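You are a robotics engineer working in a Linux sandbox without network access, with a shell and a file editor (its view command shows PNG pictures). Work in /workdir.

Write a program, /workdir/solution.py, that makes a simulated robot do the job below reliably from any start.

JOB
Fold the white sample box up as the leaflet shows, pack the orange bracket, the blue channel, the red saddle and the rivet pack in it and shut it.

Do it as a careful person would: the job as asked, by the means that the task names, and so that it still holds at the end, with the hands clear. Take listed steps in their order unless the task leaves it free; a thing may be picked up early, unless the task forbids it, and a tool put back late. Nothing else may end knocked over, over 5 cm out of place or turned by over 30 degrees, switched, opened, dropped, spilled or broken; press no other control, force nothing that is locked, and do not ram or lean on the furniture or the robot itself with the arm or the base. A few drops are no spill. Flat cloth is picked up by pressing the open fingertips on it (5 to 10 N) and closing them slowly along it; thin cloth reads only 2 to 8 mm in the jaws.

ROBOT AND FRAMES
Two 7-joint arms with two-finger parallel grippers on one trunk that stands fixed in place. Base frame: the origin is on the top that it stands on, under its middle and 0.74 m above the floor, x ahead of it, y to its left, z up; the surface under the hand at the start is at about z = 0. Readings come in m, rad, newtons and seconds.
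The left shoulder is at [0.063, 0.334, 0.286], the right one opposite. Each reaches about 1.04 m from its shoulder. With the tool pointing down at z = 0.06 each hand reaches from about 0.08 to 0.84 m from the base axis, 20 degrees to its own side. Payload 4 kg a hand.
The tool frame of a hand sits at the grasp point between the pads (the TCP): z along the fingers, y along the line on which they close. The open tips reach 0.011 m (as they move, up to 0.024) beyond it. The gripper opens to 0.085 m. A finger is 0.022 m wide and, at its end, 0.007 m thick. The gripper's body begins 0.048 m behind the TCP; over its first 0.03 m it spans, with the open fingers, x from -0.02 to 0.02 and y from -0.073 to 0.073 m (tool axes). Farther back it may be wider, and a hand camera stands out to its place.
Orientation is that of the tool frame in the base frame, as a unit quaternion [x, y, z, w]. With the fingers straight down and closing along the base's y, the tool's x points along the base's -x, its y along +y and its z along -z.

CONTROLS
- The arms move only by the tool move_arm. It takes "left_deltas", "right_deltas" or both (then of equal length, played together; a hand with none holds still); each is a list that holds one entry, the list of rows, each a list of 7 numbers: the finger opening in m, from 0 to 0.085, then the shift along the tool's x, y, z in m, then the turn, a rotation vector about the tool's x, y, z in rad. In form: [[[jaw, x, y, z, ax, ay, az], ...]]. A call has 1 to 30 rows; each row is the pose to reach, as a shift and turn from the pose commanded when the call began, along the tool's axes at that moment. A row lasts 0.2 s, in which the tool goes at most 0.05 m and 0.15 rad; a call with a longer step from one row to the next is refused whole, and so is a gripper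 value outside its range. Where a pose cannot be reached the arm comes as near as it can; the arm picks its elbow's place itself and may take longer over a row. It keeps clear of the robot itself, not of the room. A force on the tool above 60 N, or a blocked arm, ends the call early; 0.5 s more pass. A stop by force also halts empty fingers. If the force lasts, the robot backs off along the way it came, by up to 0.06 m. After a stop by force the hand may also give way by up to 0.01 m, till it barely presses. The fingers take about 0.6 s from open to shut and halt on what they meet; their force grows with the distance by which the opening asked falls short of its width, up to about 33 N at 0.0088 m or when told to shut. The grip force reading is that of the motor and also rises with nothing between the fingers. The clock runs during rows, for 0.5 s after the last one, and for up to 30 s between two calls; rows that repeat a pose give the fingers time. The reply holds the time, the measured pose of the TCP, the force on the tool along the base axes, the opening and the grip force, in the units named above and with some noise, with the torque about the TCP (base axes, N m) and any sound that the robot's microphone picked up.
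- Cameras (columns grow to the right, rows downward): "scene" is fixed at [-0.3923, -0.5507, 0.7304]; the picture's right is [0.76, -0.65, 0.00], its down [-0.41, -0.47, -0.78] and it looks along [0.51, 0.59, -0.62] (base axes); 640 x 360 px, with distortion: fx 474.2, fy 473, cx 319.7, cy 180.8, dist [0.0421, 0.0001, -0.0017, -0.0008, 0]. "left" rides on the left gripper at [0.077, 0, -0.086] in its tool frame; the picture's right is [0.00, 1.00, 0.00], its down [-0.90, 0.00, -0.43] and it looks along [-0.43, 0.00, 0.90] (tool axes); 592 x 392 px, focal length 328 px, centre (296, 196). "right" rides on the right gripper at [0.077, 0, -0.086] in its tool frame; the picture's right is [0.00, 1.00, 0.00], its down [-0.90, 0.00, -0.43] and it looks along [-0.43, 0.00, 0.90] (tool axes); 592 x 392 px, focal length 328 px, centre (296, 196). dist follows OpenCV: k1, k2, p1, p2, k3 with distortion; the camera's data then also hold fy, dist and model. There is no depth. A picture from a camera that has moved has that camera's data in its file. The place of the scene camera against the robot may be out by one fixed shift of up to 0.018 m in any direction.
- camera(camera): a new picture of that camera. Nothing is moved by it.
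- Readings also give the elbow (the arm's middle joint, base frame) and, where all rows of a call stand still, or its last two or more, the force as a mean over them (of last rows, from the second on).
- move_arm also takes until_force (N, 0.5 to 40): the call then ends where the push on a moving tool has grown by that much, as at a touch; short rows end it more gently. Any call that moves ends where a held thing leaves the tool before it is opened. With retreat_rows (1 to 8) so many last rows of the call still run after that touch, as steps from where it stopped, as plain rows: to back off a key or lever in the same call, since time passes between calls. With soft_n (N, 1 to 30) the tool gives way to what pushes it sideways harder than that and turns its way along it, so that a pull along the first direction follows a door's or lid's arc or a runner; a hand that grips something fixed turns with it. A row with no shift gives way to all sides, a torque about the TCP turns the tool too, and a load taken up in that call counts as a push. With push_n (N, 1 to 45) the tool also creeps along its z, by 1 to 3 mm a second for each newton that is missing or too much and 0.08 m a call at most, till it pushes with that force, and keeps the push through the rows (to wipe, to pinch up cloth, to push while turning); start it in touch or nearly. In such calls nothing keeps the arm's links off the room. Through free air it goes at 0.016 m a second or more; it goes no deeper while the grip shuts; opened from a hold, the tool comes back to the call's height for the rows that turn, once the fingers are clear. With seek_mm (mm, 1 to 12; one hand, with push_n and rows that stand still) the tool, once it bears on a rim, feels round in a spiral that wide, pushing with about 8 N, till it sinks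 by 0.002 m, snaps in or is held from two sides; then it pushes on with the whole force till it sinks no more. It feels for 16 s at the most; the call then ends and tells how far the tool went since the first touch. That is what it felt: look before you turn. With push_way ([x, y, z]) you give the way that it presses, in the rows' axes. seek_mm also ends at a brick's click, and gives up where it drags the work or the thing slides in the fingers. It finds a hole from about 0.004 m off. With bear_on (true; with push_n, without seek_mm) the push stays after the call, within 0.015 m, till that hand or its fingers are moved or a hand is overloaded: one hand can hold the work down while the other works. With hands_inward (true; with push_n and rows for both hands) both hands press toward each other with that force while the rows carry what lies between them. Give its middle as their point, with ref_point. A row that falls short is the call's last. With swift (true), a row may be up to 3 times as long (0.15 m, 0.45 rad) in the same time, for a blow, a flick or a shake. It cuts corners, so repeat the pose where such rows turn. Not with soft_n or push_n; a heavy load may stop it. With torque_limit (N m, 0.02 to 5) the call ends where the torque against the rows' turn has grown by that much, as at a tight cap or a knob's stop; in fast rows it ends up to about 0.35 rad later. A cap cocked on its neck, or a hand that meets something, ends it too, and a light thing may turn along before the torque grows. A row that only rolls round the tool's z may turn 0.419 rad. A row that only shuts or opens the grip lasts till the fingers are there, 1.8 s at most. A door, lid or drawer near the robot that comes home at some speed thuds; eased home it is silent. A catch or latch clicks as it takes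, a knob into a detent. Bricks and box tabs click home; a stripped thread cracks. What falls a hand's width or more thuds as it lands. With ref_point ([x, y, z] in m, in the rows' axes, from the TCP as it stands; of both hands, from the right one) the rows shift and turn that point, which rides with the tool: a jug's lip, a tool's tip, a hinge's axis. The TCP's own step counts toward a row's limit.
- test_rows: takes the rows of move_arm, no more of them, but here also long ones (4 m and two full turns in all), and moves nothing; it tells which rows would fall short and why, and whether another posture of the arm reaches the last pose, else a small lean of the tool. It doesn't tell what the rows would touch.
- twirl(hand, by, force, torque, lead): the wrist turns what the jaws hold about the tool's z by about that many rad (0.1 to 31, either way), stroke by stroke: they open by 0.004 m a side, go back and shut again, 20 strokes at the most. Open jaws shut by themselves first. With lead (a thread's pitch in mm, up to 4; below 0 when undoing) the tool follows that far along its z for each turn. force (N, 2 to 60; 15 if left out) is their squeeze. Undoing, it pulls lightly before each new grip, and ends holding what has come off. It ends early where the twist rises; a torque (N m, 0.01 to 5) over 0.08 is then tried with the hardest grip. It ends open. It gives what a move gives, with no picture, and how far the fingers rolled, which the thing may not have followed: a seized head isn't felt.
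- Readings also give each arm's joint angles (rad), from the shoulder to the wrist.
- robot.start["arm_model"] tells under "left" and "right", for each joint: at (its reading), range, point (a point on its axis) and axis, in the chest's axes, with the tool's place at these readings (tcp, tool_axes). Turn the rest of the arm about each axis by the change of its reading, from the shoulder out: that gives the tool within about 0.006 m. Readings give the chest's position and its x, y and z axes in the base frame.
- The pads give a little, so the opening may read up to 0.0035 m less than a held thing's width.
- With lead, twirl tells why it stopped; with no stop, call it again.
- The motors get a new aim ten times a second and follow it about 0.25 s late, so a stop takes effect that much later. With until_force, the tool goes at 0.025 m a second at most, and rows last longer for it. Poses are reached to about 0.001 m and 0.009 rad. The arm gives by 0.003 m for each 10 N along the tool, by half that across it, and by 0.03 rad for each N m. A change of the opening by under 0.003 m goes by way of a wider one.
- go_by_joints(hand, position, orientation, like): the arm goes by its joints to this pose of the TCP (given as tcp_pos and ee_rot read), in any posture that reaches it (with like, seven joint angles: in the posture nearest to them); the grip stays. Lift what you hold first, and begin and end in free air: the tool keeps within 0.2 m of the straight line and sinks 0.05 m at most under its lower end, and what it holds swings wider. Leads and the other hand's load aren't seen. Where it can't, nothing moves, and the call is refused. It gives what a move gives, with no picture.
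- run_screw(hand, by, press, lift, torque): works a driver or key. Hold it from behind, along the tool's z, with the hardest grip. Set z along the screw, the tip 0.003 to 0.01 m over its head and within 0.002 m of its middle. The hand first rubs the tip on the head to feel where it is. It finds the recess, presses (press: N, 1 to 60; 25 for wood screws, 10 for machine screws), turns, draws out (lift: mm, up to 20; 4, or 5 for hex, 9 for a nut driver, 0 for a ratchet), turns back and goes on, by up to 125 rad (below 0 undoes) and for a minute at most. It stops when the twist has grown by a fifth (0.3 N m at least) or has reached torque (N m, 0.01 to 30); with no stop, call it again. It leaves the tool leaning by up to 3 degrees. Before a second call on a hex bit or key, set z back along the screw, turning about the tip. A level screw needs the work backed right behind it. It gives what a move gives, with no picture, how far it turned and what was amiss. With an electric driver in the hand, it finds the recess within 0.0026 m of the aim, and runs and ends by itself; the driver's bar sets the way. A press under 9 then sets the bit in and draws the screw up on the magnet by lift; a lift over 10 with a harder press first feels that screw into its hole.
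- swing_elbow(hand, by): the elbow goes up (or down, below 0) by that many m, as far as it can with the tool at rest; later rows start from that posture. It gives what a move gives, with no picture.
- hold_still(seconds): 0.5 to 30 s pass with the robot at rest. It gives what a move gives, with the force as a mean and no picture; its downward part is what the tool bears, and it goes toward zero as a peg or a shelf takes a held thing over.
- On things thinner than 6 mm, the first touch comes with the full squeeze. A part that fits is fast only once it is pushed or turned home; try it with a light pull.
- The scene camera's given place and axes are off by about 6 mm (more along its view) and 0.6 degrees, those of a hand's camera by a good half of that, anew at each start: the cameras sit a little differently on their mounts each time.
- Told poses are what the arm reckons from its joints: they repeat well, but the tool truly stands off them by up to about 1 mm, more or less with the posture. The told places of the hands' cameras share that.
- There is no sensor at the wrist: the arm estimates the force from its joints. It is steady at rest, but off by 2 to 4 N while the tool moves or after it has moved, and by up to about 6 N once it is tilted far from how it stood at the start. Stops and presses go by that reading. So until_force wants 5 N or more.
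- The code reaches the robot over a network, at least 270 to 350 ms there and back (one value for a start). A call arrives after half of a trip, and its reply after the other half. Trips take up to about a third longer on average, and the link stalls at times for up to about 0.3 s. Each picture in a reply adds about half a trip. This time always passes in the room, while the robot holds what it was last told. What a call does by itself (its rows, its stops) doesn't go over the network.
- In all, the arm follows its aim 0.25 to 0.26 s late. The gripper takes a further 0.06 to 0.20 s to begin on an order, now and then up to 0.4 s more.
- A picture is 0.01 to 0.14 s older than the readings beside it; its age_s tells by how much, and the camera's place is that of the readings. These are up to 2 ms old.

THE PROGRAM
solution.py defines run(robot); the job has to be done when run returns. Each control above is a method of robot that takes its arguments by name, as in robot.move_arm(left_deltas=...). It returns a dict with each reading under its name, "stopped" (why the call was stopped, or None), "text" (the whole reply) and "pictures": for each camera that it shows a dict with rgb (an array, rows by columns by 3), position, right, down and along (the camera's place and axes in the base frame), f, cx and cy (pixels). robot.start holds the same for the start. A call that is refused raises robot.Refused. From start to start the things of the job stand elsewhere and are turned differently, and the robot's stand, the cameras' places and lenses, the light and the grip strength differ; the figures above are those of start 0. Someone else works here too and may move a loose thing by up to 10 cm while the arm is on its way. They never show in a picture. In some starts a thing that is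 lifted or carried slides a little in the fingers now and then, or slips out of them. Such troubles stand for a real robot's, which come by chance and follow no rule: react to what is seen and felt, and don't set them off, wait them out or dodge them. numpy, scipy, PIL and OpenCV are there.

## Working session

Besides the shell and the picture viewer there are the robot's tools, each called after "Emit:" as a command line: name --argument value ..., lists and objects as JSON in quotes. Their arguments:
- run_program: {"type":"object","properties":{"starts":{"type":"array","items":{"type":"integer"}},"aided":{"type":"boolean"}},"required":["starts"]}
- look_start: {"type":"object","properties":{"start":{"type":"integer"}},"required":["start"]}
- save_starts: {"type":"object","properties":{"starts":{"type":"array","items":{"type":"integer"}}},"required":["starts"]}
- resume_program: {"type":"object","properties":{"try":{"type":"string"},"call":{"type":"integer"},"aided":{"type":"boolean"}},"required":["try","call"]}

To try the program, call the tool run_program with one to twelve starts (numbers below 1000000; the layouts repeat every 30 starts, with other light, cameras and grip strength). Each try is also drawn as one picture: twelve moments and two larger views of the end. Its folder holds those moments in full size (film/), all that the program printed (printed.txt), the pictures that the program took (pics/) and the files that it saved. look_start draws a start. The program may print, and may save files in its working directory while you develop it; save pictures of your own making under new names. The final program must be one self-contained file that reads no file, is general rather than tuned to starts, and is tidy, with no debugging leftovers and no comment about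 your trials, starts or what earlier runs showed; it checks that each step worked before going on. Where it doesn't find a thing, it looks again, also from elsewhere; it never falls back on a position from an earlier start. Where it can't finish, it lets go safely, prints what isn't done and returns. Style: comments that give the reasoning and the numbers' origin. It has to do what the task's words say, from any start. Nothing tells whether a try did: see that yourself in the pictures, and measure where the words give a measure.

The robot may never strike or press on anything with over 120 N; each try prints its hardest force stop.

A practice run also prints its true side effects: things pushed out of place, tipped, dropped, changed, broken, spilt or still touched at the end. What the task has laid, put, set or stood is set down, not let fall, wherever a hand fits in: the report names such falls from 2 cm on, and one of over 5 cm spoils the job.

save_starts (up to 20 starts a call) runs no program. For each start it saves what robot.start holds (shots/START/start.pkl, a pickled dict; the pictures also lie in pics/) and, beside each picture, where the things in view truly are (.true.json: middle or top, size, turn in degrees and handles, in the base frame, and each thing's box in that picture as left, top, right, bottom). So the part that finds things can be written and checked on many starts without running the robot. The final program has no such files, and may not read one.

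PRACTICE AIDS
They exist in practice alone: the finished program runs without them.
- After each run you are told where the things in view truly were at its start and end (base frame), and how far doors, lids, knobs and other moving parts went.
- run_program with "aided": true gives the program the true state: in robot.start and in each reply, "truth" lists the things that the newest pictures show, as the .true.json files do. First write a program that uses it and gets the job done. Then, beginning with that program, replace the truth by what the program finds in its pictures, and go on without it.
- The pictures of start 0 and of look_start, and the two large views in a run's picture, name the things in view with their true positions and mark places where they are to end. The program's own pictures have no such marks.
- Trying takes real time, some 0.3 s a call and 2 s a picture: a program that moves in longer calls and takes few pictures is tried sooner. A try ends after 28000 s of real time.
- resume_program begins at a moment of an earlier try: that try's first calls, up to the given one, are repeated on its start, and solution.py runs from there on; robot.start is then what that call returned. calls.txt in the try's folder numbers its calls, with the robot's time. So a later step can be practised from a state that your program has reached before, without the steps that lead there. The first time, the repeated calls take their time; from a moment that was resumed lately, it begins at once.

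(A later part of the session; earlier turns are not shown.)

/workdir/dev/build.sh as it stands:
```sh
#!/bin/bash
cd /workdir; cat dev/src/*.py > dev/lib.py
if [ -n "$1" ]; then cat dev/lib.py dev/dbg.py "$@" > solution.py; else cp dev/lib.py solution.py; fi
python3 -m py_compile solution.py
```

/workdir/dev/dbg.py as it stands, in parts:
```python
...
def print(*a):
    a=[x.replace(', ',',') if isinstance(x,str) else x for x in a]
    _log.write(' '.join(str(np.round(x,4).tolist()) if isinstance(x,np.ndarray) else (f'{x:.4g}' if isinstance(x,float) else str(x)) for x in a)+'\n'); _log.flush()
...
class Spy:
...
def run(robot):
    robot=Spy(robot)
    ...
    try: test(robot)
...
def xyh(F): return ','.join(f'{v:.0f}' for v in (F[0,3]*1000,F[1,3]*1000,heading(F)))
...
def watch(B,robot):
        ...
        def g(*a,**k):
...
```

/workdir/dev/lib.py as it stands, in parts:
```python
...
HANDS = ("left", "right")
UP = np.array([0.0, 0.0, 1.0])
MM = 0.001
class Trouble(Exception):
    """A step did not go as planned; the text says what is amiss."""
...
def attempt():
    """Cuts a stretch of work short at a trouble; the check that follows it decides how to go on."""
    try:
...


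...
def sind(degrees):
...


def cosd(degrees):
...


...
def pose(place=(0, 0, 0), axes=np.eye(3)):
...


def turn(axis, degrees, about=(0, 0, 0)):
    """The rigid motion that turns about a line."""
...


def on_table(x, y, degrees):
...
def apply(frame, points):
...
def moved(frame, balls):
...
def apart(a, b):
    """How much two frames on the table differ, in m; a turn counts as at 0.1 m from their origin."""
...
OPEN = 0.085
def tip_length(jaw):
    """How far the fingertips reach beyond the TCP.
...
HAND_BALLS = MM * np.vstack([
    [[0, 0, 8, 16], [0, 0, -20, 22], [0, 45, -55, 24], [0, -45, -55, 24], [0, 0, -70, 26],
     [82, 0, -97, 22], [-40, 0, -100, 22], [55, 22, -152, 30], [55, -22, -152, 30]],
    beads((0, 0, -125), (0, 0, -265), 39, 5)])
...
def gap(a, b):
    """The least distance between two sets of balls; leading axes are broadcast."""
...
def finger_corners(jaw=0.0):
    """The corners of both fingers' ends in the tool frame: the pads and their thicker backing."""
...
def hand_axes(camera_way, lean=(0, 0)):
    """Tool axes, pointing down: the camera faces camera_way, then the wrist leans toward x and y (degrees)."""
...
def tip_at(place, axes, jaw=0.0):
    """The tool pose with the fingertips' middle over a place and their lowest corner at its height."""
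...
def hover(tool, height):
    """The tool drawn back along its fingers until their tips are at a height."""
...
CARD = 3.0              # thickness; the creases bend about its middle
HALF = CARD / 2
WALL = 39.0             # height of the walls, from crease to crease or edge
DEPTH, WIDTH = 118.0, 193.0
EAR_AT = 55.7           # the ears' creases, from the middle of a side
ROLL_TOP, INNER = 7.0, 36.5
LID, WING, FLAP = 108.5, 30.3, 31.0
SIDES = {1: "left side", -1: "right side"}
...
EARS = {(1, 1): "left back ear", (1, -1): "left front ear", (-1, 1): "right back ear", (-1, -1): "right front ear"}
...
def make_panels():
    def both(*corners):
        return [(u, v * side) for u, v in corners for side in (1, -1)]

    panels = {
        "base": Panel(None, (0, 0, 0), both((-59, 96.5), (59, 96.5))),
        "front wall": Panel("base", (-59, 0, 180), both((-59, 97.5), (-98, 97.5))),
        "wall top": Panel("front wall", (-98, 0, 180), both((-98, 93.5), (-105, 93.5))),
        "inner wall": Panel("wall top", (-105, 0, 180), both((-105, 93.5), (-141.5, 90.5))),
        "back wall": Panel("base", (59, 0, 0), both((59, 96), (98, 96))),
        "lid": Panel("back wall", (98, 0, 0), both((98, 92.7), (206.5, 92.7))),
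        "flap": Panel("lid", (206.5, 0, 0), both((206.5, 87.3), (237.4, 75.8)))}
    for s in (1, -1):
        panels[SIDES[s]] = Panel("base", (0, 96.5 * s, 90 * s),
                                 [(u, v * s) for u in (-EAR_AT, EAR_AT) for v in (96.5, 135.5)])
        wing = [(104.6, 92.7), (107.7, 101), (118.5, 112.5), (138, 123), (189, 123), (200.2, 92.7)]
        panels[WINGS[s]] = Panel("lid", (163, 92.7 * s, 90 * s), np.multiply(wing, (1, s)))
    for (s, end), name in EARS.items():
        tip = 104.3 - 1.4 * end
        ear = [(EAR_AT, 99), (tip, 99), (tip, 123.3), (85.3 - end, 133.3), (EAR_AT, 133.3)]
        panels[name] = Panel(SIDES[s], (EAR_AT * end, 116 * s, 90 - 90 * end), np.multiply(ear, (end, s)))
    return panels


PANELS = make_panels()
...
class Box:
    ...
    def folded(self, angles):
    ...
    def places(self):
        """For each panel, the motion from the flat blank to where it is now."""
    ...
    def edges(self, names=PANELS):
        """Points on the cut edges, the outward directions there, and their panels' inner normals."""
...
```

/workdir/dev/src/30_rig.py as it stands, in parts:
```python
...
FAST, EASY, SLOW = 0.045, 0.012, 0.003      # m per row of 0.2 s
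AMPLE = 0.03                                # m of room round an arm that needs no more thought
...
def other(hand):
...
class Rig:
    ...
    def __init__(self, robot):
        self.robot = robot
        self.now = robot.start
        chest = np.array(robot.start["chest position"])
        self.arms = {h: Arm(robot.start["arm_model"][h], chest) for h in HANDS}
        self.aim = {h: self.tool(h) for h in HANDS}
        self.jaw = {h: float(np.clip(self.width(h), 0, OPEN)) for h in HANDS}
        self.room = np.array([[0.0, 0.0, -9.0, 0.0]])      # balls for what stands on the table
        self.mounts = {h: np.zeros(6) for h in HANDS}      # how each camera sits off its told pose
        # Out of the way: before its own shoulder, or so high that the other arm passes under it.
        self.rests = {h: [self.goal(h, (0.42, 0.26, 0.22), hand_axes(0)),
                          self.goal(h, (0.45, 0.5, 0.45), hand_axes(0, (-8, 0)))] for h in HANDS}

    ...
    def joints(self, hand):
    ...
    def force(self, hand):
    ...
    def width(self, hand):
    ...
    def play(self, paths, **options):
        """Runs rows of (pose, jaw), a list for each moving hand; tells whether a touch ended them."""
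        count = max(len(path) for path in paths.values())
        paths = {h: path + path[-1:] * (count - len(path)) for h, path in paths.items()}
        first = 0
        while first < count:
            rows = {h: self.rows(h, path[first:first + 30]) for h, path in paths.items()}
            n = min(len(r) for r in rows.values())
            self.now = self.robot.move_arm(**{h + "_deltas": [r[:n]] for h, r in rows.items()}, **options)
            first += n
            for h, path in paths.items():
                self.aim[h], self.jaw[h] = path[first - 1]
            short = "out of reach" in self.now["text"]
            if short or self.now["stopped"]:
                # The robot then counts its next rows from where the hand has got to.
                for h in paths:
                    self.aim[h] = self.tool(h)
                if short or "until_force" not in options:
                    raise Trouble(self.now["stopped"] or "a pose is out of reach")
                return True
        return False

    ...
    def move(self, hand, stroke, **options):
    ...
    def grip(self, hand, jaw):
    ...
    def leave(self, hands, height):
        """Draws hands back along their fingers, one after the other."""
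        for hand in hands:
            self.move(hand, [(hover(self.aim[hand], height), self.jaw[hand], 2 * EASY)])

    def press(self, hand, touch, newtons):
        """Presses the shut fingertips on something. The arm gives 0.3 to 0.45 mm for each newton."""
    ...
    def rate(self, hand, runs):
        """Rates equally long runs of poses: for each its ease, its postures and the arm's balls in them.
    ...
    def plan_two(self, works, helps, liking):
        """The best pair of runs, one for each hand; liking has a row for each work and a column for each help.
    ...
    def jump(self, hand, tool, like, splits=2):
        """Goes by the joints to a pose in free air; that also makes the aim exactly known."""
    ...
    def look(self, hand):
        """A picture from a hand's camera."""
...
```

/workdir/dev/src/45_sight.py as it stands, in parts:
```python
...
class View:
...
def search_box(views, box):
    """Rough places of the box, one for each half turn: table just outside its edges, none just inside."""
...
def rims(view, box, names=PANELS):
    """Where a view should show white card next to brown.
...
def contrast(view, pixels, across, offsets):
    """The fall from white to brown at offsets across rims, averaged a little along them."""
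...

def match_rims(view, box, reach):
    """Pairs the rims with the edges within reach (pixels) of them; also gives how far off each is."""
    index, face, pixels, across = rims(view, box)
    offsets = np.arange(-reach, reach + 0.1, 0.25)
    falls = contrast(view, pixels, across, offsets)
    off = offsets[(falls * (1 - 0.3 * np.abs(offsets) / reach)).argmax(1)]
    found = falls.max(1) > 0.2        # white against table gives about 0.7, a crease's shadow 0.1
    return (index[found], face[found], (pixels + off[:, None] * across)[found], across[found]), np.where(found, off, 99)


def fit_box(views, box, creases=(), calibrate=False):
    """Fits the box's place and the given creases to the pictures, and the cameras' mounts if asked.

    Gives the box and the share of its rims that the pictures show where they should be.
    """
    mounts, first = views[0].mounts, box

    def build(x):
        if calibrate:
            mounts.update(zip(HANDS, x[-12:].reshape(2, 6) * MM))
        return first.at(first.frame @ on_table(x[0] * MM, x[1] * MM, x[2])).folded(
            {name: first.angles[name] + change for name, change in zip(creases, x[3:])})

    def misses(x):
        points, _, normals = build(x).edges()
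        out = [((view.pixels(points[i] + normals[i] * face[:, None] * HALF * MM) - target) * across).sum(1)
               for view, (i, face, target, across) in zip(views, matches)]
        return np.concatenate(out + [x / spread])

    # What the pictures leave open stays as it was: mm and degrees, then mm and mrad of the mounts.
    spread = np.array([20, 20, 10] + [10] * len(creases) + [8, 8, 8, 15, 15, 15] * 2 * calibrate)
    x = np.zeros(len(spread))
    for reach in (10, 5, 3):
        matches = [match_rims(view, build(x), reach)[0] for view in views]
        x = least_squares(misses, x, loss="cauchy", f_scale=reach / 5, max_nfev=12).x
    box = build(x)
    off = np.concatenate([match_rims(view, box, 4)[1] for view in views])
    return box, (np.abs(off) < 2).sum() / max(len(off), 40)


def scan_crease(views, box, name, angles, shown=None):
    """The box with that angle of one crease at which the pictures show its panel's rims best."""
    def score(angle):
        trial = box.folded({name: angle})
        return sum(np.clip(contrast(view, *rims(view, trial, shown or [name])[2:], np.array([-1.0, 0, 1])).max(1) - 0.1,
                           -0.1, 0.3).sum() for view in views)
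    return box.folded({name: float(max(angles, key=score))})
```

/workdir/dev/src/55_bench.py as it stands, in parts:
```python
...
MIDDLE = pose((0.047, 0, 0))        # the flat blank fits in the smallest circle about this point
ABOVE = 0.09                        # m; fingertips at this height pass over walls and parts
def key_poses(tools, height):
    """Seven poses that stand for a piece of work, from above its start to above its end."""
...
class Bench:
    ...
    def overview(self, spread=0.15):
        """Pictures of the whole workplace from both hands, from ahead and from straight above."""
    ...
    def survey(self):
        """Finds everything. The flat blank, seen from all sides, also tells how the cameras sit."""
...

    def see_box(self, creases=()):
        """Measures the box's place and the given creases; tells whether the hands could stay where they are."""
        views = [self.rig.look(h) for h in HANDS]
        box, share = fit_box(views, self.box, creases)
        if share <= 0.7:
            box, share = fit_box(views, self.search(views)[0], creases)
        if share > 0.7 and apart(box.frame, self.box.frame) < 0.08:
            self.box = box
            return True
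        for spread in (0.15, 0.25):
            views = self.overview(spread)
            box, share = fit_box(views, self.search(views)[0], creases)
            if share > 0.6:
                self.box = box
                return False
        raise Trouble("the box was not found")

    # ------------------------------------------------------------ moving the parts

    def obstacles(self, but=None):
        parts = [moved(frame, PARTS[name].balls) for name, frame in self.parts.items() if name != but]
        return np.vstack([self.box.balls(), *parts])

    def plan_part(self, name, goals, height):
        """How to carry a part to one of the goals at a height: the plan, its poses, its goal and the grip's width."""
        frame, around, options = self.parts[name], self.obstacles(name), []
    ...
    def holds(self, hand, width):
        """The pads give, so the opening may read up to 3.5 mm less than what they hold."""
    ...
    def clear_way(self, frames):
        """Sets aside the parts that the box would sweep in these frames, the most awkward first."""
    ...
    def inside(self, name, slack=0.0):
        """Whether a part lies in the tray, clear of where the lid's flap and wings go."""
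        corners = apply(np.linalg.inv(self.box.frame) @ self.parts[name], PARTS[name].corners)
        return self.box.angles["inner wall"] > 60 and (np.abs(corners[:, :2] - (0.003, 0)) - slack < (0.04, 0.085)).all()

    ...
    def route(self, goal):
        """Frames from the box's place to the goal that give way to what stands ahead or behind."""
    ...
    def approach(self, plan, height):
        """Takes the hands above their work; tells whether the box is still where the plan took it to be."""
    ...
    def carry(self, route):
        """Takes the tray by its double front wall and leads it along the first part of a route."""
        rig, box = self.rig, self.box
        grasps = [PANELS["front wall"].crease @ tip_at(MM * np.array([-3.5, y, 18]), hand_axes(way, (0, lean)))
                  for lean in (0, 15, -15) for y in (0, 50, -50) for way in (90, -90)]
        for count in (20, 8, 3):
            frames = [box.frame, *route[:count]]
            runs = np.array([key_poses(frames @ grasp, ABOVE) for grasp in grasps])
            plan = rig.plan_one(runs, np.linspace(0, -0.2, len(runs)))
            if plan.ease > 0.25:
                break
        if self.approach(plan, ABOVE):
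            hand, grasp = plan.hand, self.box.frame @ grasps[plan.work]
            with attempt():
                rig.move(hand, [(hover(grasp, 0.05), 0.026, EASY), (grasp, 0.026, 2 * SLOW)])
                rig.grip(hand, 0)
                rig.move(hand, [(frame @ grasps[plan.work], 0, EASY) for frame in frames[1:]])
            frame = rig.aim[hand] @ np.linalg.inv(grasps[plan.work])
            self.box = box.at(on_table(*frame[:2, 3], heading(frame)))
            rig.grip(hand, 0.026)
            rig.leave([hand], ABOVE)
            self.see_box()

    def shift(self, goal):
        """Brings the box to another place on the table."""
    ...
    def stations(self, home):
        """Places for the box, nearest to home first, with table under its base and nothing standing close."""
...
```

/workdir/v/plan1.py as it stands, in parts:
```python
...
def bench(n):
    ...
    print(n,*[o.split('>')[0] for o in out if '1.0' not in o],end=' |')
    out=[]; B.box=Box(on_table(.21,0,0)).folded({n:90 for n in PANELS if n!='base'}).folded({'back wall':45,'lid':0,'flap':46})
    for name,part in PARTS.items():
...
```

```bash
cd /workdir && python3 - <<'E'
p='dev/src/45_sight.py'; s=open(p).read()
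a=s.index("def scan_crease")
s=s[:a]+'''def best_folding(views, box, foldings, names):
    """The box with that of the foldings (crease angles) which explains the most rims of the named panels."""
    def score(trial):
        falls = [contrast(view, *rims(view, trial, names)[2:], np.array([-1.5, 0, 1.5])).max(1) for view in views]
        return np.clip(np.concatenate(falls) - 0.15, -0.15, 0.2).sum()
    return max((box.folded(folding) for folding in foldings), key=score)


'''
open(p,'w').write(s)
p='dev/src/55_bench.py'; s=open(p).read()
a=s.index("    def see_box"); b=s.index("    # ------------------------------------------------------------ moving the parts")
s=s[:a]+'''    def see_box(self, foldings=({},), names=()):
        """Measures the box anew; tells whether the hands could stay where they are for it.

        After work on creases, foldings lists the angles that they may have now, and names the
        panels that tell them apart.
        """
        def fit(start):
            if names:
                still = [name for name in PANELS if name not in names]
                start = best_folding(views, fit_box(views, start, names=still)[0], foldings, names)
            return fit_box(views, start, list(foldings[0]))

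        for spread in (None, 0.15, 0.25):
            views = self.overview(spread) if spread else [self.rig.look(h) for h in HANDS]
            box, share = fit(self.box)
            if share < 0.7:
                box, share = max((fit(start) for start in search_box(views, box)), key=lambda found: found[1])
            if share > 0.7 or spread and share > 0.55:
                self.box = box
                return not spread
        raise Trouble("the box was not found")

'''+s[b:]
open(p,'w').write(s)
p='dev/src/45_sight.py'; s=open(p).read()
s=s.replace("def match_rims(view, box, reach):","def match_rims(view, box, reach, names=PANELS):").replace("    index, face, pixels, across = rims(view, box)\n","    index, face, pixels, across = rims(view, box, names)\n")
s=s.replace("def fit_box(views, box, creases=(), calibrate=False):","def fit_box(views, box, creases=(), calibrate=False, names=PANELS):")
s=s.replace("build(x).edges()","build(x).edges(names)").replace("match_rims(view, build(x), reach)","match_rims(view, build(x), reach, names)").replace("match_rims(view, box, 4)[1] for","match_rims(view, box, 4, names)[1] for")
open(p,'w').write(s)
p='dev/src/30_rig.py'; s=open(p).read()
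s=s.replace('''            first += n
''','''            self.clicks += self.now["text"].count("click")
            first += n
''').replace('''        # Out of the way''','''        self.clicks = 0                                    # heard so far
        # Out of the way''')
open(p,'w').write(s)
E
cat > dev/src/50_strokes.py <<'E'
# ---------------------------------------------------------------- strokes
# A stroke is a list of (tool pose, jaw, pace). Those below are given in a crease's frame: origin
# on the table under the crease, x outward over the flat panel, z up; lengths are in mm.
# Open fingers curl at a push on their backs, so the card is pushed with the shut fingers' narrow
# side. A crease springs back to about 0.55 of the angle that it was held at, so a panel that is
# to stand by itself is folded to some 150 degrees, held for 3 s and let back slowly.

EDGE_AXES = [hand_axes(way, (0, lean)) for lean in (0, 12, -12) for way in (0, 180)]
DWELL = 15      # rows


def tip(x, y, z, axes, pace=2 * SLOW):
    return tip_at(MM * np.array([x, y, z]), axes), 0, pace


def face(x, y, z, axes, pace=2 * SLOW):
    """The shut fingers with their inward side at x and their lowest corner at z."""
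    tool = tip(x, y, z, axes)[0]
    tool[0, 3] += MM * x - apply(tool, finger_corners()[::2])[:, 0].min()
    return tool, 0, pace


def corner(x, z, axes, side, pace=2 * SLOW):
    """The shut fingers with the inward (side -1) or outward (1) edge of their tips at x and z."""
    edge = axes @ [0.011 * side * np.sign(axes[0, 0]), 0, tip_length(0)]
    return pose(MM * np.array([x, 0, z]) - edge, axes), 0, pace


def middle(x, y, z, axes, jaw=0):
    """The point midway between the fingertips at a place, with an opening in mm."""
    return pose(MM * np.array([x, y, z]) - axes[:, 2] * tip_length(jaw * MM), axes), jaw * MM, 2 * SLOW


def holding(x, ys=(0,), leans=(15, 25, 35)):
    """Ways to hold the card down behind a crease, leaning away from the other hand."""
    return [[tip(x, y, CARD, hand_axes(way, (-lean * cosd(aside), lean * sind(aside))))]
            for lean in leans for y in ys for aside in (0, -40, 40, -80, 80) for way in (180, 110, 250)]


def fold_up(axes, length, over):
    """Folds a panel that already stands off the table to an angle, and lets it come back."""
    def on_back(angle, radius):
        return face(radius * cosd(angle) + HALF * sind(angle), 0, HALF + radius * sind(angle) - HALF * cosd(angle), axes)

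    # Up to square the fingers' side bears on the panel's edge, which is 0.28 of its length above their tips.
    stroke = [face(length + 5, 0, 0.5, axes, EASY)] + [
        face(length * cosd(a) + HALF * sind(a) - np.interp(a, (25, 60), (3, 0.6)), 0, length * (sind(a) - 0.28), axes)
        for a in np.linspace(17, min(over, 92), 12)]
    if over <= 92:
        return stroke + [face(length, 0, 0.6 * length, axes)]
    stroke += [on_back(a, length - 6.5) for a in np.linspace(92, 125, 5)]
    stroke += [tip(length * cosd(over) + 3, 0, length * sind(over), axes)] * DWELL
    return stroke + [on_back(a, length - 8.5) for a in np.linspace(over - 8, 65, 12)]


def fold_ear(way, lean, end, start, over):
    """Sweeps an ear of a standing side round and lets it back; end is the sign of its crease's y.

    The fingers push low down, where the base keeps the side from giving way. As the ear still
    levers the side out a little, they finish with a push on the side.
    """
    def behind(angle, side):
        ear = turn((0, -1, 0), side, UP * HALF * MM) @ turn((end, 0, 0), angle, MM * np.array([0, end * EAR_AT, HALF]))
        point, inward = apply(ear, MM * np.array([5.5, end * (EAR_AT + 36), 0])), ear[:3, 2]
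        point[2] = max(point[2], 0.007)
        tool = tip_at(point, hand_axes(way + 15 * end, lean - 7 * inward[:2]))
        tool[:2, 3] -= inward[:2] * ((apply(tool, finger_corners()) - point) @ inward).max()
        return tool, 0, EASY

    stroke = [behind(a, np.interp(a, (70, 130), (82, 90))) for a in np.linspace(start, over, 19)]
    stroke += stroke[-1:] * DWELL + [behind(a, 90) for a in np.linspace(over, 65, 9)]
    axes = hand_axes(way, lean)
    return stroke + [face(12, end * 82, 25, axes, EASY), face(12, end * 40, 25, axes, EASY),
                     face(-0.5, end * 40, 25, axes, SLOW), face(12, end * 40, 25, axes, SLOW)]


def crimp(way, angle):
    """Breaks the front wall's upper creases, which a push on its edge would leave straight.

    The upright fingers shut on the slanting wall, just beyond those creases.
    """
    lift = 38 * (sind(angle) - sind(47))
    rows = [(52, 80, 36, 0), (52, 40 + lift, 36, 0), (44, 38, 18, 0), (38, 35, 4, 0), (38, 35, 0, 0)]
    rows += [(40, 25, 0, -12)] * DWELL + [(33, 39, 0, 0), (33, 40, 10, 0), (33, 40, 20, 0), (33, 85, 30, 0)]
    return [middle(x, 0, z, hand_axes(way, (lean, 0)), jaw) for x, z, jaw, lean in rows]


# The path (x, z, lean) on which the flat of the fingertips leads the inner wall's edge over the
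# ears. It runs some 5 mm inside of the edge's free path, so that friction keeps hold of it.
ROLL = np.array([(30, 59, 12), (15, 62, 8), (0, 63, 4), (-15, 60, 0), (-25, 52, 0), (-33, 40.5, 0), (-35, 30, 0),
                 (-33, 19, -4), (-25, 12, -8), (-18, 9, -10), (-14, 8, -10), (-24, 7, 0)])


def roll_in(way, aside, edge):
    """Rolls the inner wall in from where its edge (x, z) is, and stays in front of it."""
    x, z = edge
    if z > 35:
        ahead = ROLL[np.argmax(ROLL[:, 0] < max(x - 5, -34)):]
        lean = ahead[0, 2]
        path = [(x + 3, z + 20, lean), (x + 3, z + 4, lean), (x, z - 9, lean), *ahead]
    else:
        path = [(-50, 50, 0), (-50, 19, 0), *ROLL[-5:]]
    return [middle(x, 0, z, hand_axes(way, (lean, aside))) for x, z, lean in path]


def tip_up(axes):
    """Lifts the tray by its front wall about the back crease, and lets it down to where it stays.

    The frame's x runs from that crease to the front wall, whose face is at 119.5; the 4 mm less
    make the friction that lifts it.
    """
    def at(angle, radius=115.5, pace=EASY):
        return face(radius * cosd(angle + 6), 0, HALF + radius * sind(angle + 6), axes, pace)
    return ([at(0, 128), at(0, pace=SLOW)] + [at(a) for a in np.linspace(0, 91, 16)] + [at(91)] * DWELL
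            + [at(a) for a in np.linspace(90, 48, 9)] + [at(48, 135, 2 * SLOW)])


def on_lid(back, lid, along, flap=None):
    """A point (x, z) of the lid's outer face in the back crease's frame, or with flap, of the flap's edge."""
    point, way = np.array([WALL * cosd(back), HALF + WALL * sind(back)]), back + lid
    point += along * np.array([cosd(way), sind(way)])
    if flap is not None:
        way += flap
        point += FLAP * np.array([cosd(way), sind(way)])
    return point + HALF * np.array([sind(way), -cosd(way)])


E
cat > dev/src/60_job.py <<'E'
# ---------------------------------------------------------------- the job

# Where the box is worked on, midway between the mast and the nearest that the leaflet stands:
# the tray with its front wall ahead, the lid lying to the left, and for packing with the lid ahead.
TRAY_PLACE, LID_PLACE, PACK_PLACE = on_table(0.21, 0, 180), on_table(0.23, -0.06, 90), on_table(0.25, 0, 0)
BACK_CREASE = PANELS["back wall"].crease
FRONT_CREASE = PANELS["front wall"].crease
FRONT = ("front wall", "wall top", "inner wall")


def placed(frame, stroke):
    return [(frame @ tool, jaw, pace) for tool, jaw, pace in stroke]


class Job(Bench):
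    """The leaflet's steps."""

    home = station = TRAY_PLACE

    def settle(self, home):
        """Moves the box to the free place nearest to home."""
        self.home, self.station = home, self.stations(home)[0]
        self.shift(self.station)

    def take_up(self, crease, works, helps, height=ABOVE, pairs=0.0):
        """Brings one hand above one of the works and the other above one of the helps, and gives the plan.

        Both are lists of strokes in a crease's frame, best first. Where the arms have too little
        room for them, the box is moved.
        """
        def plan_at(frame):
            return self.rig.plan_two(*(frame @ crease @ r for r in runs), liking)

        runs = [np.array([key_poses([row[0] for row in s], height) for s in strokes]) for strokes in (works, helps)]
        card = self.box.at(np.linalg.inv(crease)).balls()
        cramped = np.array([gap(moved(run[1], HAND_BALLS[1:]), card) < 0 for run in runs[1]])
        liking = np.linspace(0, -0.2, len(works))[:, None] + np.linspace(0, -0.1, len(helps)) - cramped + pairs
        for _ in range(5):
            if apart(self.box.frame, self.station) > 0.04:
                self.shift(self.station)
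            plan = plan_at(self.box.frame)
            if plan.ease < 0.2:
                best = plan.ease + 0.15
                for frame in self.stations(self.home)[:40]:
                    if best < 0.5 and (ease := plan_at(frame).ease) > best:
                        best, self.station = ease, frame
                self.shift(self.station)
                plan = plan_at(self.box.frame)
            if self.approach(plan, height):
                return plan
        raise Trouble("the box does not stay in its place")

    def stroke(self, hand, crease, stroke, **options):
        return self.rig.move(hand, placed(self.box.frame @ crease, stroke), **options)

    @contextlib.contextmanager
    def held(self, crease, works, holds, newtons=25, height=ABOVE):
        """One hand holds the box down while the other works; gives that hand and the number of its stroke."""
        plan = self.take_up(crease, works, holds, height)
        with attempt():
            self.rig.press(other(plan.hand), self.box.frame @ crease @ holds[plan.help][0][0], newtons)
        with attempt():
            yield plan.hand, plan.work
        self.rig.leave([plan.hand, other(plan.hand)], height)

    def lift_edge(self, hand, crease, axes, length, squeeze):
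        """Raises a flat panel by friction on its edge, as the fingers are too blunt to get under it.

        The arm gives about 0.5 mm for each newton, so a squeeze of 6 mm makes 12 N. How far it
        has given way also tells the edge's exact place.
        """
        self.stroke(hand, crease, [face(length + 6, 0, 6, axes, 2 * EASY), face(length + 5, 0, 1, axes, SLOW),
                                   face(length + 1, 0, 0.6, axes, SLOW), face(length, 0, -0.6, axes, SLOW),
                                   face(length - squeeze, 0, -0.4, axes, SLOW)])
        given = (self.rig.tool(hand) - self.rig.aim[hand])[:3, 3] @ (self.box.frame @ crease)[:3, 0] / MM
        radius = length - 2 * squeeze + given
        self.stroke(hand, crease, [face(radius * cosd(a), 0, radius * sind(a) - 0.4, axes)
                                   for a in np.linspace(0, 53, int(radius / 3.7) + 2)]
                    + [face(length + 6, 0, 18, axes, EASY)])

    def raise_panel(self, name, length, over, least, holds, squeeze=6.0, newtons=25, height=ABOVE):
        """Folds a panel up from the table until it stays at the least angle or more."""
        crease = PANELS[name].crease
        moving = [n for n in PANELS if name in (n, PANELS[n].parent)]
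        for _ in range(5):
            works = [fold_up(axes, length, over) for axes in EDGE_AXES]
            with self.held(crease, works, holds, newtons, height) as (hand, k):
                if self.box.angles[name] < 15:
                    self.lift_edge(hand, crease, EDGE_AXES[k], length, squeeze)
                self.stroke(hand, crease, works[k])
            # Folding a side that far presses its ears on the card beneath, which bends them back.
            self.see_box([{n: angle if n == name else -13 * (angle > 60) for n in moving}
                          for angle in range(0, 112, 3)], moving)
            if self.box.angles[name] >= least:
                return
            if self.box.angles[name] < 15:
                squeeze, newtons = squeeze + 0.7, newtons + 3
            elif self.box.angles[name] > 60:
                over += 4
        raise Trouble(f"the {name} does not stay up")

    def raise_sides(self):
        for name in SIDES.values():
            self.raise_panel(name, WALL, 151, 79, holding(-110))

    def turn_ears_in(self):
        options = [(way, np.array(lean)) for lean in ((0, 0), (0, -9), (0, 9), (-6, -9), (-6, 9))
                   for way in (0, 180, 30, -30, 150, 210)]
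        for (s, end), name in EARS.items():
            side = SIDES[s]
            for over in (159, 162, 164, 165):
                works = [fold_ear(*option, -s * end, min(self.box.angles[name] - 20, 40), over) for option in options]
                with self.held(PANELS[side].crease, works, holding(-120, (0, 25, -25))) as (hand, k):
                    self.stroke(hand, PANELS[side].crease, works[k])
                self.see_box([{name: angle, side: self.box.angles[side]} for angle in range(-20, 120, 3)], [name])
                if self.box.angles[name] > 78:
                    break
            else:
                raise Trouble(f"the {name} does not stay in")

    def see_front(self, walls, inners):
        """The wall top's crease bends less than the inner wall's: hardly at first, then by 0.43 of it."""
        self.see_box([dict(zip(FRONT, (wall, np.interp(inner, (0, 40, 64, 110), (0, 4, 27, 47)), inner)))
                      for wall in walls for inner in inners], FRONT)

    def raise_front_wall(self):
        length = WALL + ROLL_TOP + INNER
        works = [[face(length + 6, 0, 15, axes)]
                 + [face(length * cosd(a) - 2, 0, length * sind(a) - 11, axes) for a in range(20, 61, 10)]
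                 + [face(19, 0, 69, axes)] + [face(0, 0, 72, axes)] * DWELL + [face(70, 0, 60, axes, EASY)]
                 for axes in EDGE_AXES]
        for squeeze in (5.8, 6.4, 7, 5.2):
            with self.held(FRONT_CREASE, works, holding(-98), height=0.11) as (hand, k):
                if self.box.angles["front wall"] < 15:
                    self.lift_edge(hand, FRONT_CREASE, EDGE_AXES[k], length, squeeze)
                self.stroke(hand, FRONT_CREASE, works[k])
            self.see_front(range(0, 70, 2), range(0, 50, 8))
            if self.box.angles["front wall"] > 33:
                return
        raise Trouble("the front wall does not stay up")

    def roll_front_wall(self):
        for _ in range(8):
            if self.box.angles["inner wall"] < 25:
                works = [crimp(way, self.box.angles["front wall"]) for way in (90, -90)]
                with self.held(FRONT_CREASE, works, holding(-98), height=0.11) as (hand, k):
                    self.stroke(hand, FRONT_CREASE, works[k])
            elif self.lock_front_wall():
                self.box = self.box.folded(dict.fromkeys([*FRONT, *SIDES.values(), *EARS.values()], 89.5))
                self.see_box()
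                return
            self.see_front(range(20, 95, 3), range(0, 120, 5))
        raise Trouble("the inner wall's tabs do not lock")

    def lock_front_wall(self):
        """Rolls the inner wall in and presses its tabs into their slots; tells whether both clicked."""
        def edge():
            place = np.linalg.inv(self.box.frame @ FRONT_CREASE) @ self.box.places["inner wall"]
            return apply(place, MM * np.array([-DEPTH / 2 - WALL - ROLL_TOP - INNER, 0, HALF]))[::2] / MM

        rig, clicks = self.rig, self.rig.clicks
        options = [(way, aside) for aside in (0, 6, -6) for way in (0, 180)]
        works = [roll_in(*option, edge()) for option in options]
        with self.held(FRONT_CREASE, works, holding(-102, leans=(30, 38)), 28, 0.11) as (hand, k):
            self.stroke(hand, FRONT_CREASE, roll_in(*options[k], edge()))
            helper, way = other(hand), options[k][0]
            side = np.sign(rig.arms[helper].shoulder @ (self.box.frame @ FRONT_CREASE)[:3, 1])
            # The rolling hand keeps the wall in and takes over the holding, to its own side.
            axes = hand_axes(way, (0, -6 * side))
            self.stroke(hand, FRONT_CREASE, [tip(-25, -20 * side, 7, axes), tip(-24, -20 * side, -3, axes, SLOW)])
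            rig.leave([helper], 0.13)
            pinches = [hand_axes(camera * side, (0, lean * side)) for lean in (24, 16) for camera in (90, -90)]
            frame = self.box.frame @ FRONT_CREASE
            runs = np.array([key_poses([frame @ middle(-6, 60 * side, 15, a, 36)[0]], 0.12) for a in pinches])
            ease, q, balls = rig.rate(helper, runs)
            room = gap(balls, rig.arms[hand].balls(rig.joints(hand))).min(1)
            k = np.minimum(ease, room / AMPLE).argmax()
            print('   pinch',ease,room)
            rig.jump(helper, runs[k, 0], q[k, 0])
            self.stroke(helper, FRONT_CREASE, [(hover(middle(-6, 60 * side, 15, pinches[k], 36)[0], 0.06), 0.036, EASY)]
                        + [middle(x, 60 * side, 15, pinches[k], jaw) for x, jaw in [(-6, 36), (-5, 20), (-4, 12)] + [(-3.5, 7)] * 4])
            # Pinched shut, the double wall has its tabs over the slots; they go in at about 40 N.
            self.stroke(hand, FRONT_CREASE, [tip(-27, -20 * side, 12, axes), tip(-30, -22 * side, 53, axes, EASY),
                                             tip(-10, -22 * side, 53, axes), tip(-10, -22 * side, 40, axes)])
            for z in (27, 24, 21, 19):
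                if rig.force(hand)[2] < 44:
                    self.stroke(hand, FRONT_CREASE, [tip(-10, -22 * side, z, axes, SLOW)])
            rig.leave([hand], 0.11)
        return rig.clicks >= clicks + 2


E
python3 - <<'E'
p='/workdir/dev/src/30_rig.py'; s=open(p).read()
s=s.replace('''        for hand in hands:
            self.move(hand, [(hover''','''        for hand in hands:
            if self.width(hand) > self.jaw[hand] + 0.001:      # it still grips something
                self.grip(hand, min(self.width(hand) + 0.016, OPEN))
            self.move(hand, [(hover''').replace("Draws hands back along their fingers, one after the other.","Lets go and draws hands back along their fingers, one after the other.")
open(p,'w').write(s)
E
cat > dev/t.py <<'E'
def test(robot):
    B=Job(robot); watch(B,robot)
    B.survey()
    S=B.stations(TRAY_PLACE)[0]
    B.clear_way(B.route(S)+[S@MIDDLE@turn(UP,a)@np.linalg.inv(MIDDLE) for a in range(0,360,15)])
    B.settle(TRAY_PLACE); print('SIDES'); B.raise_sides(); B.turn_ears_in(); print('FRONT'); B.raise_front_wall(); B.roll_front_wall()
E
cat > v/plan5.py <<'E'
exec(open('/workdir/v/plan1.py').read().split("if __name__")[0])
for n in map(int,sys.argv[1:]):
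    B=bench(n); B.__class__=Job; B.parts={}; g=B.rig; t=time.time()
    g.press=lambda *a:0; g.play=lambda *a,**k:0; g.jump=lambda *a:0
    def see(f=({},),names=()):
        A={}
        for k in names: A[k]=85 if 'side' in k or 'wing' in k else 88 if len(names)==1 and 'ear' in k else -13 if 'ear' in k else 46
        if names==FRONT: A=dict(zip(FRONT,(47,1,1) if B.box.angles['front wall']<5 else (39,4,37)))
        B.box=B.box.folded(A); return True
    B.see_box=see
    def sh(F): print(' ->',xyh(F),end=''); B.box=B.box.at(F)
    B.shift=sh
    def ap(p,h):
        print(f" {p.hand[0]}{p.ease:.2f}/{p.score:.1f}w{p.work}",end=''); g.clicks+=2
        for k,(T,q) in p.goals.items(): g.now[k+'_joint angles']=q; g.aim[k]=T
        return True
    B.approach=ap
    B.settle(TRAY_PLACE); B.raise_sides(); B.turn_ears_in(); B.raise_front_wall(); B.roll_front_wall(); print(f'{time.time()-t:.0f}s')
E
python3 v/plan5.py 0 2 12 15; dev/build.sh dev/t.py
```

```text
 -> [210.0, 0.0, 180.0]Traceback (most recent call last):
  File "/workdir/v/plan5.py", line 18, in <module>
    B.settle(TRAY_PLACE); B.raise_sides(); B.turn_ears_in(); B.raise_front_wall(); B.roll_front_wall(); print(f'{time.time()-t:.0f}s')
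                          ~~~~~~~~~~~~~^^
  File "/workdir/dev/lib.py", line 1400, in raise_sides
    self.raise_panel(name, WALL, 151, 79, holding(-110))
    ~~~~~~~~~~~~~~~~^^^^^^^^^^^^^^^^^^^^^^^^^^^^^^^^^^^^
  File "/workdir/dev/lib.py", line 1383, in raise_panel
    with self.held(crease, works, holds, newtons, height) as (hand, k):
         ~~~~~~~~~^^^^^^^^^^^^^^^^^^^^^^^^^^^^^^^^^^^^^^^
    return next(self.gen)
  File "/workdir/dev/lib.py", line 1355, in held
    plan = self.take_up(crease, works, holds, height)
  File "/workdir/dev/lib.py", line 1332, in take_up
    cramped = np.array([gap(moved(run[1], HAND_BALLS[1:]), card) < 0 for run in runs[1]])
                        ~~~^^^^^^^^^^^^^^^^^^^^^^^^^^^^^^^^^^^^^
  File "/workdir/dev/lib.py", line 131, in gap
    return (np.sqrt(np.abs(square)) - a[..., 3, None] - b[..., None, :, 3]).min((-1, -2))
           ~~~~~~~~~~~~~~~~~~~~~~~~~~~~~~~~~~~~~~~~~~~~~~~~~~~~~~~~~~~~~~~~~~~~^^^^^^^^^^
    return umr_minimum(a, axis, None, out, keepdims, initial, where)
ValueError: zero-size array to reduction operation minimum which has no identity
```

```bash
cd /workdir && ls && ls dev dev/src v && wc -l dev/src/*.py
```

```text
__pycache__
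dev
pics
runs
shots
solution.py
start0
v
dev:
base0.py
boxposes.json
build.sh
dbg.py
fake.py
last.sh
lay.py
lib.py
mont.py
off.py
old
resume.py
sheet.py
src
state.py
t.py
t0.py
t_056.py
tools.py

dev/src:
10_head.py
20_arm.py
30_rig.py
40_box.py
45_sight.py
47_parts.py
50_strokes.py
55_bench.py
60_job.py

v:
a.png
b.png
c.png
lay.png
m0.png
m1.png
m2.png
m3.png
m4.png
maps.py
parts.py
parts2.py
plan1.py
plan2.py
plan3.py
plan4.py
plan5.py
pt.py
rect.py
res.py
sub.py
   96 dev/src/10_head.py
  137 dev/src/20_arm.py
  218 dev/src/30_rig.py
  132 dev/src/40_box.py
  178 dev/src/45_sight.py
  101 dev/src/47_parts.py
  127 dev/src/50_strokes.py
  307 dev/src/55_bench.py
  191 dev/src/60_job.py
 1487 total
```

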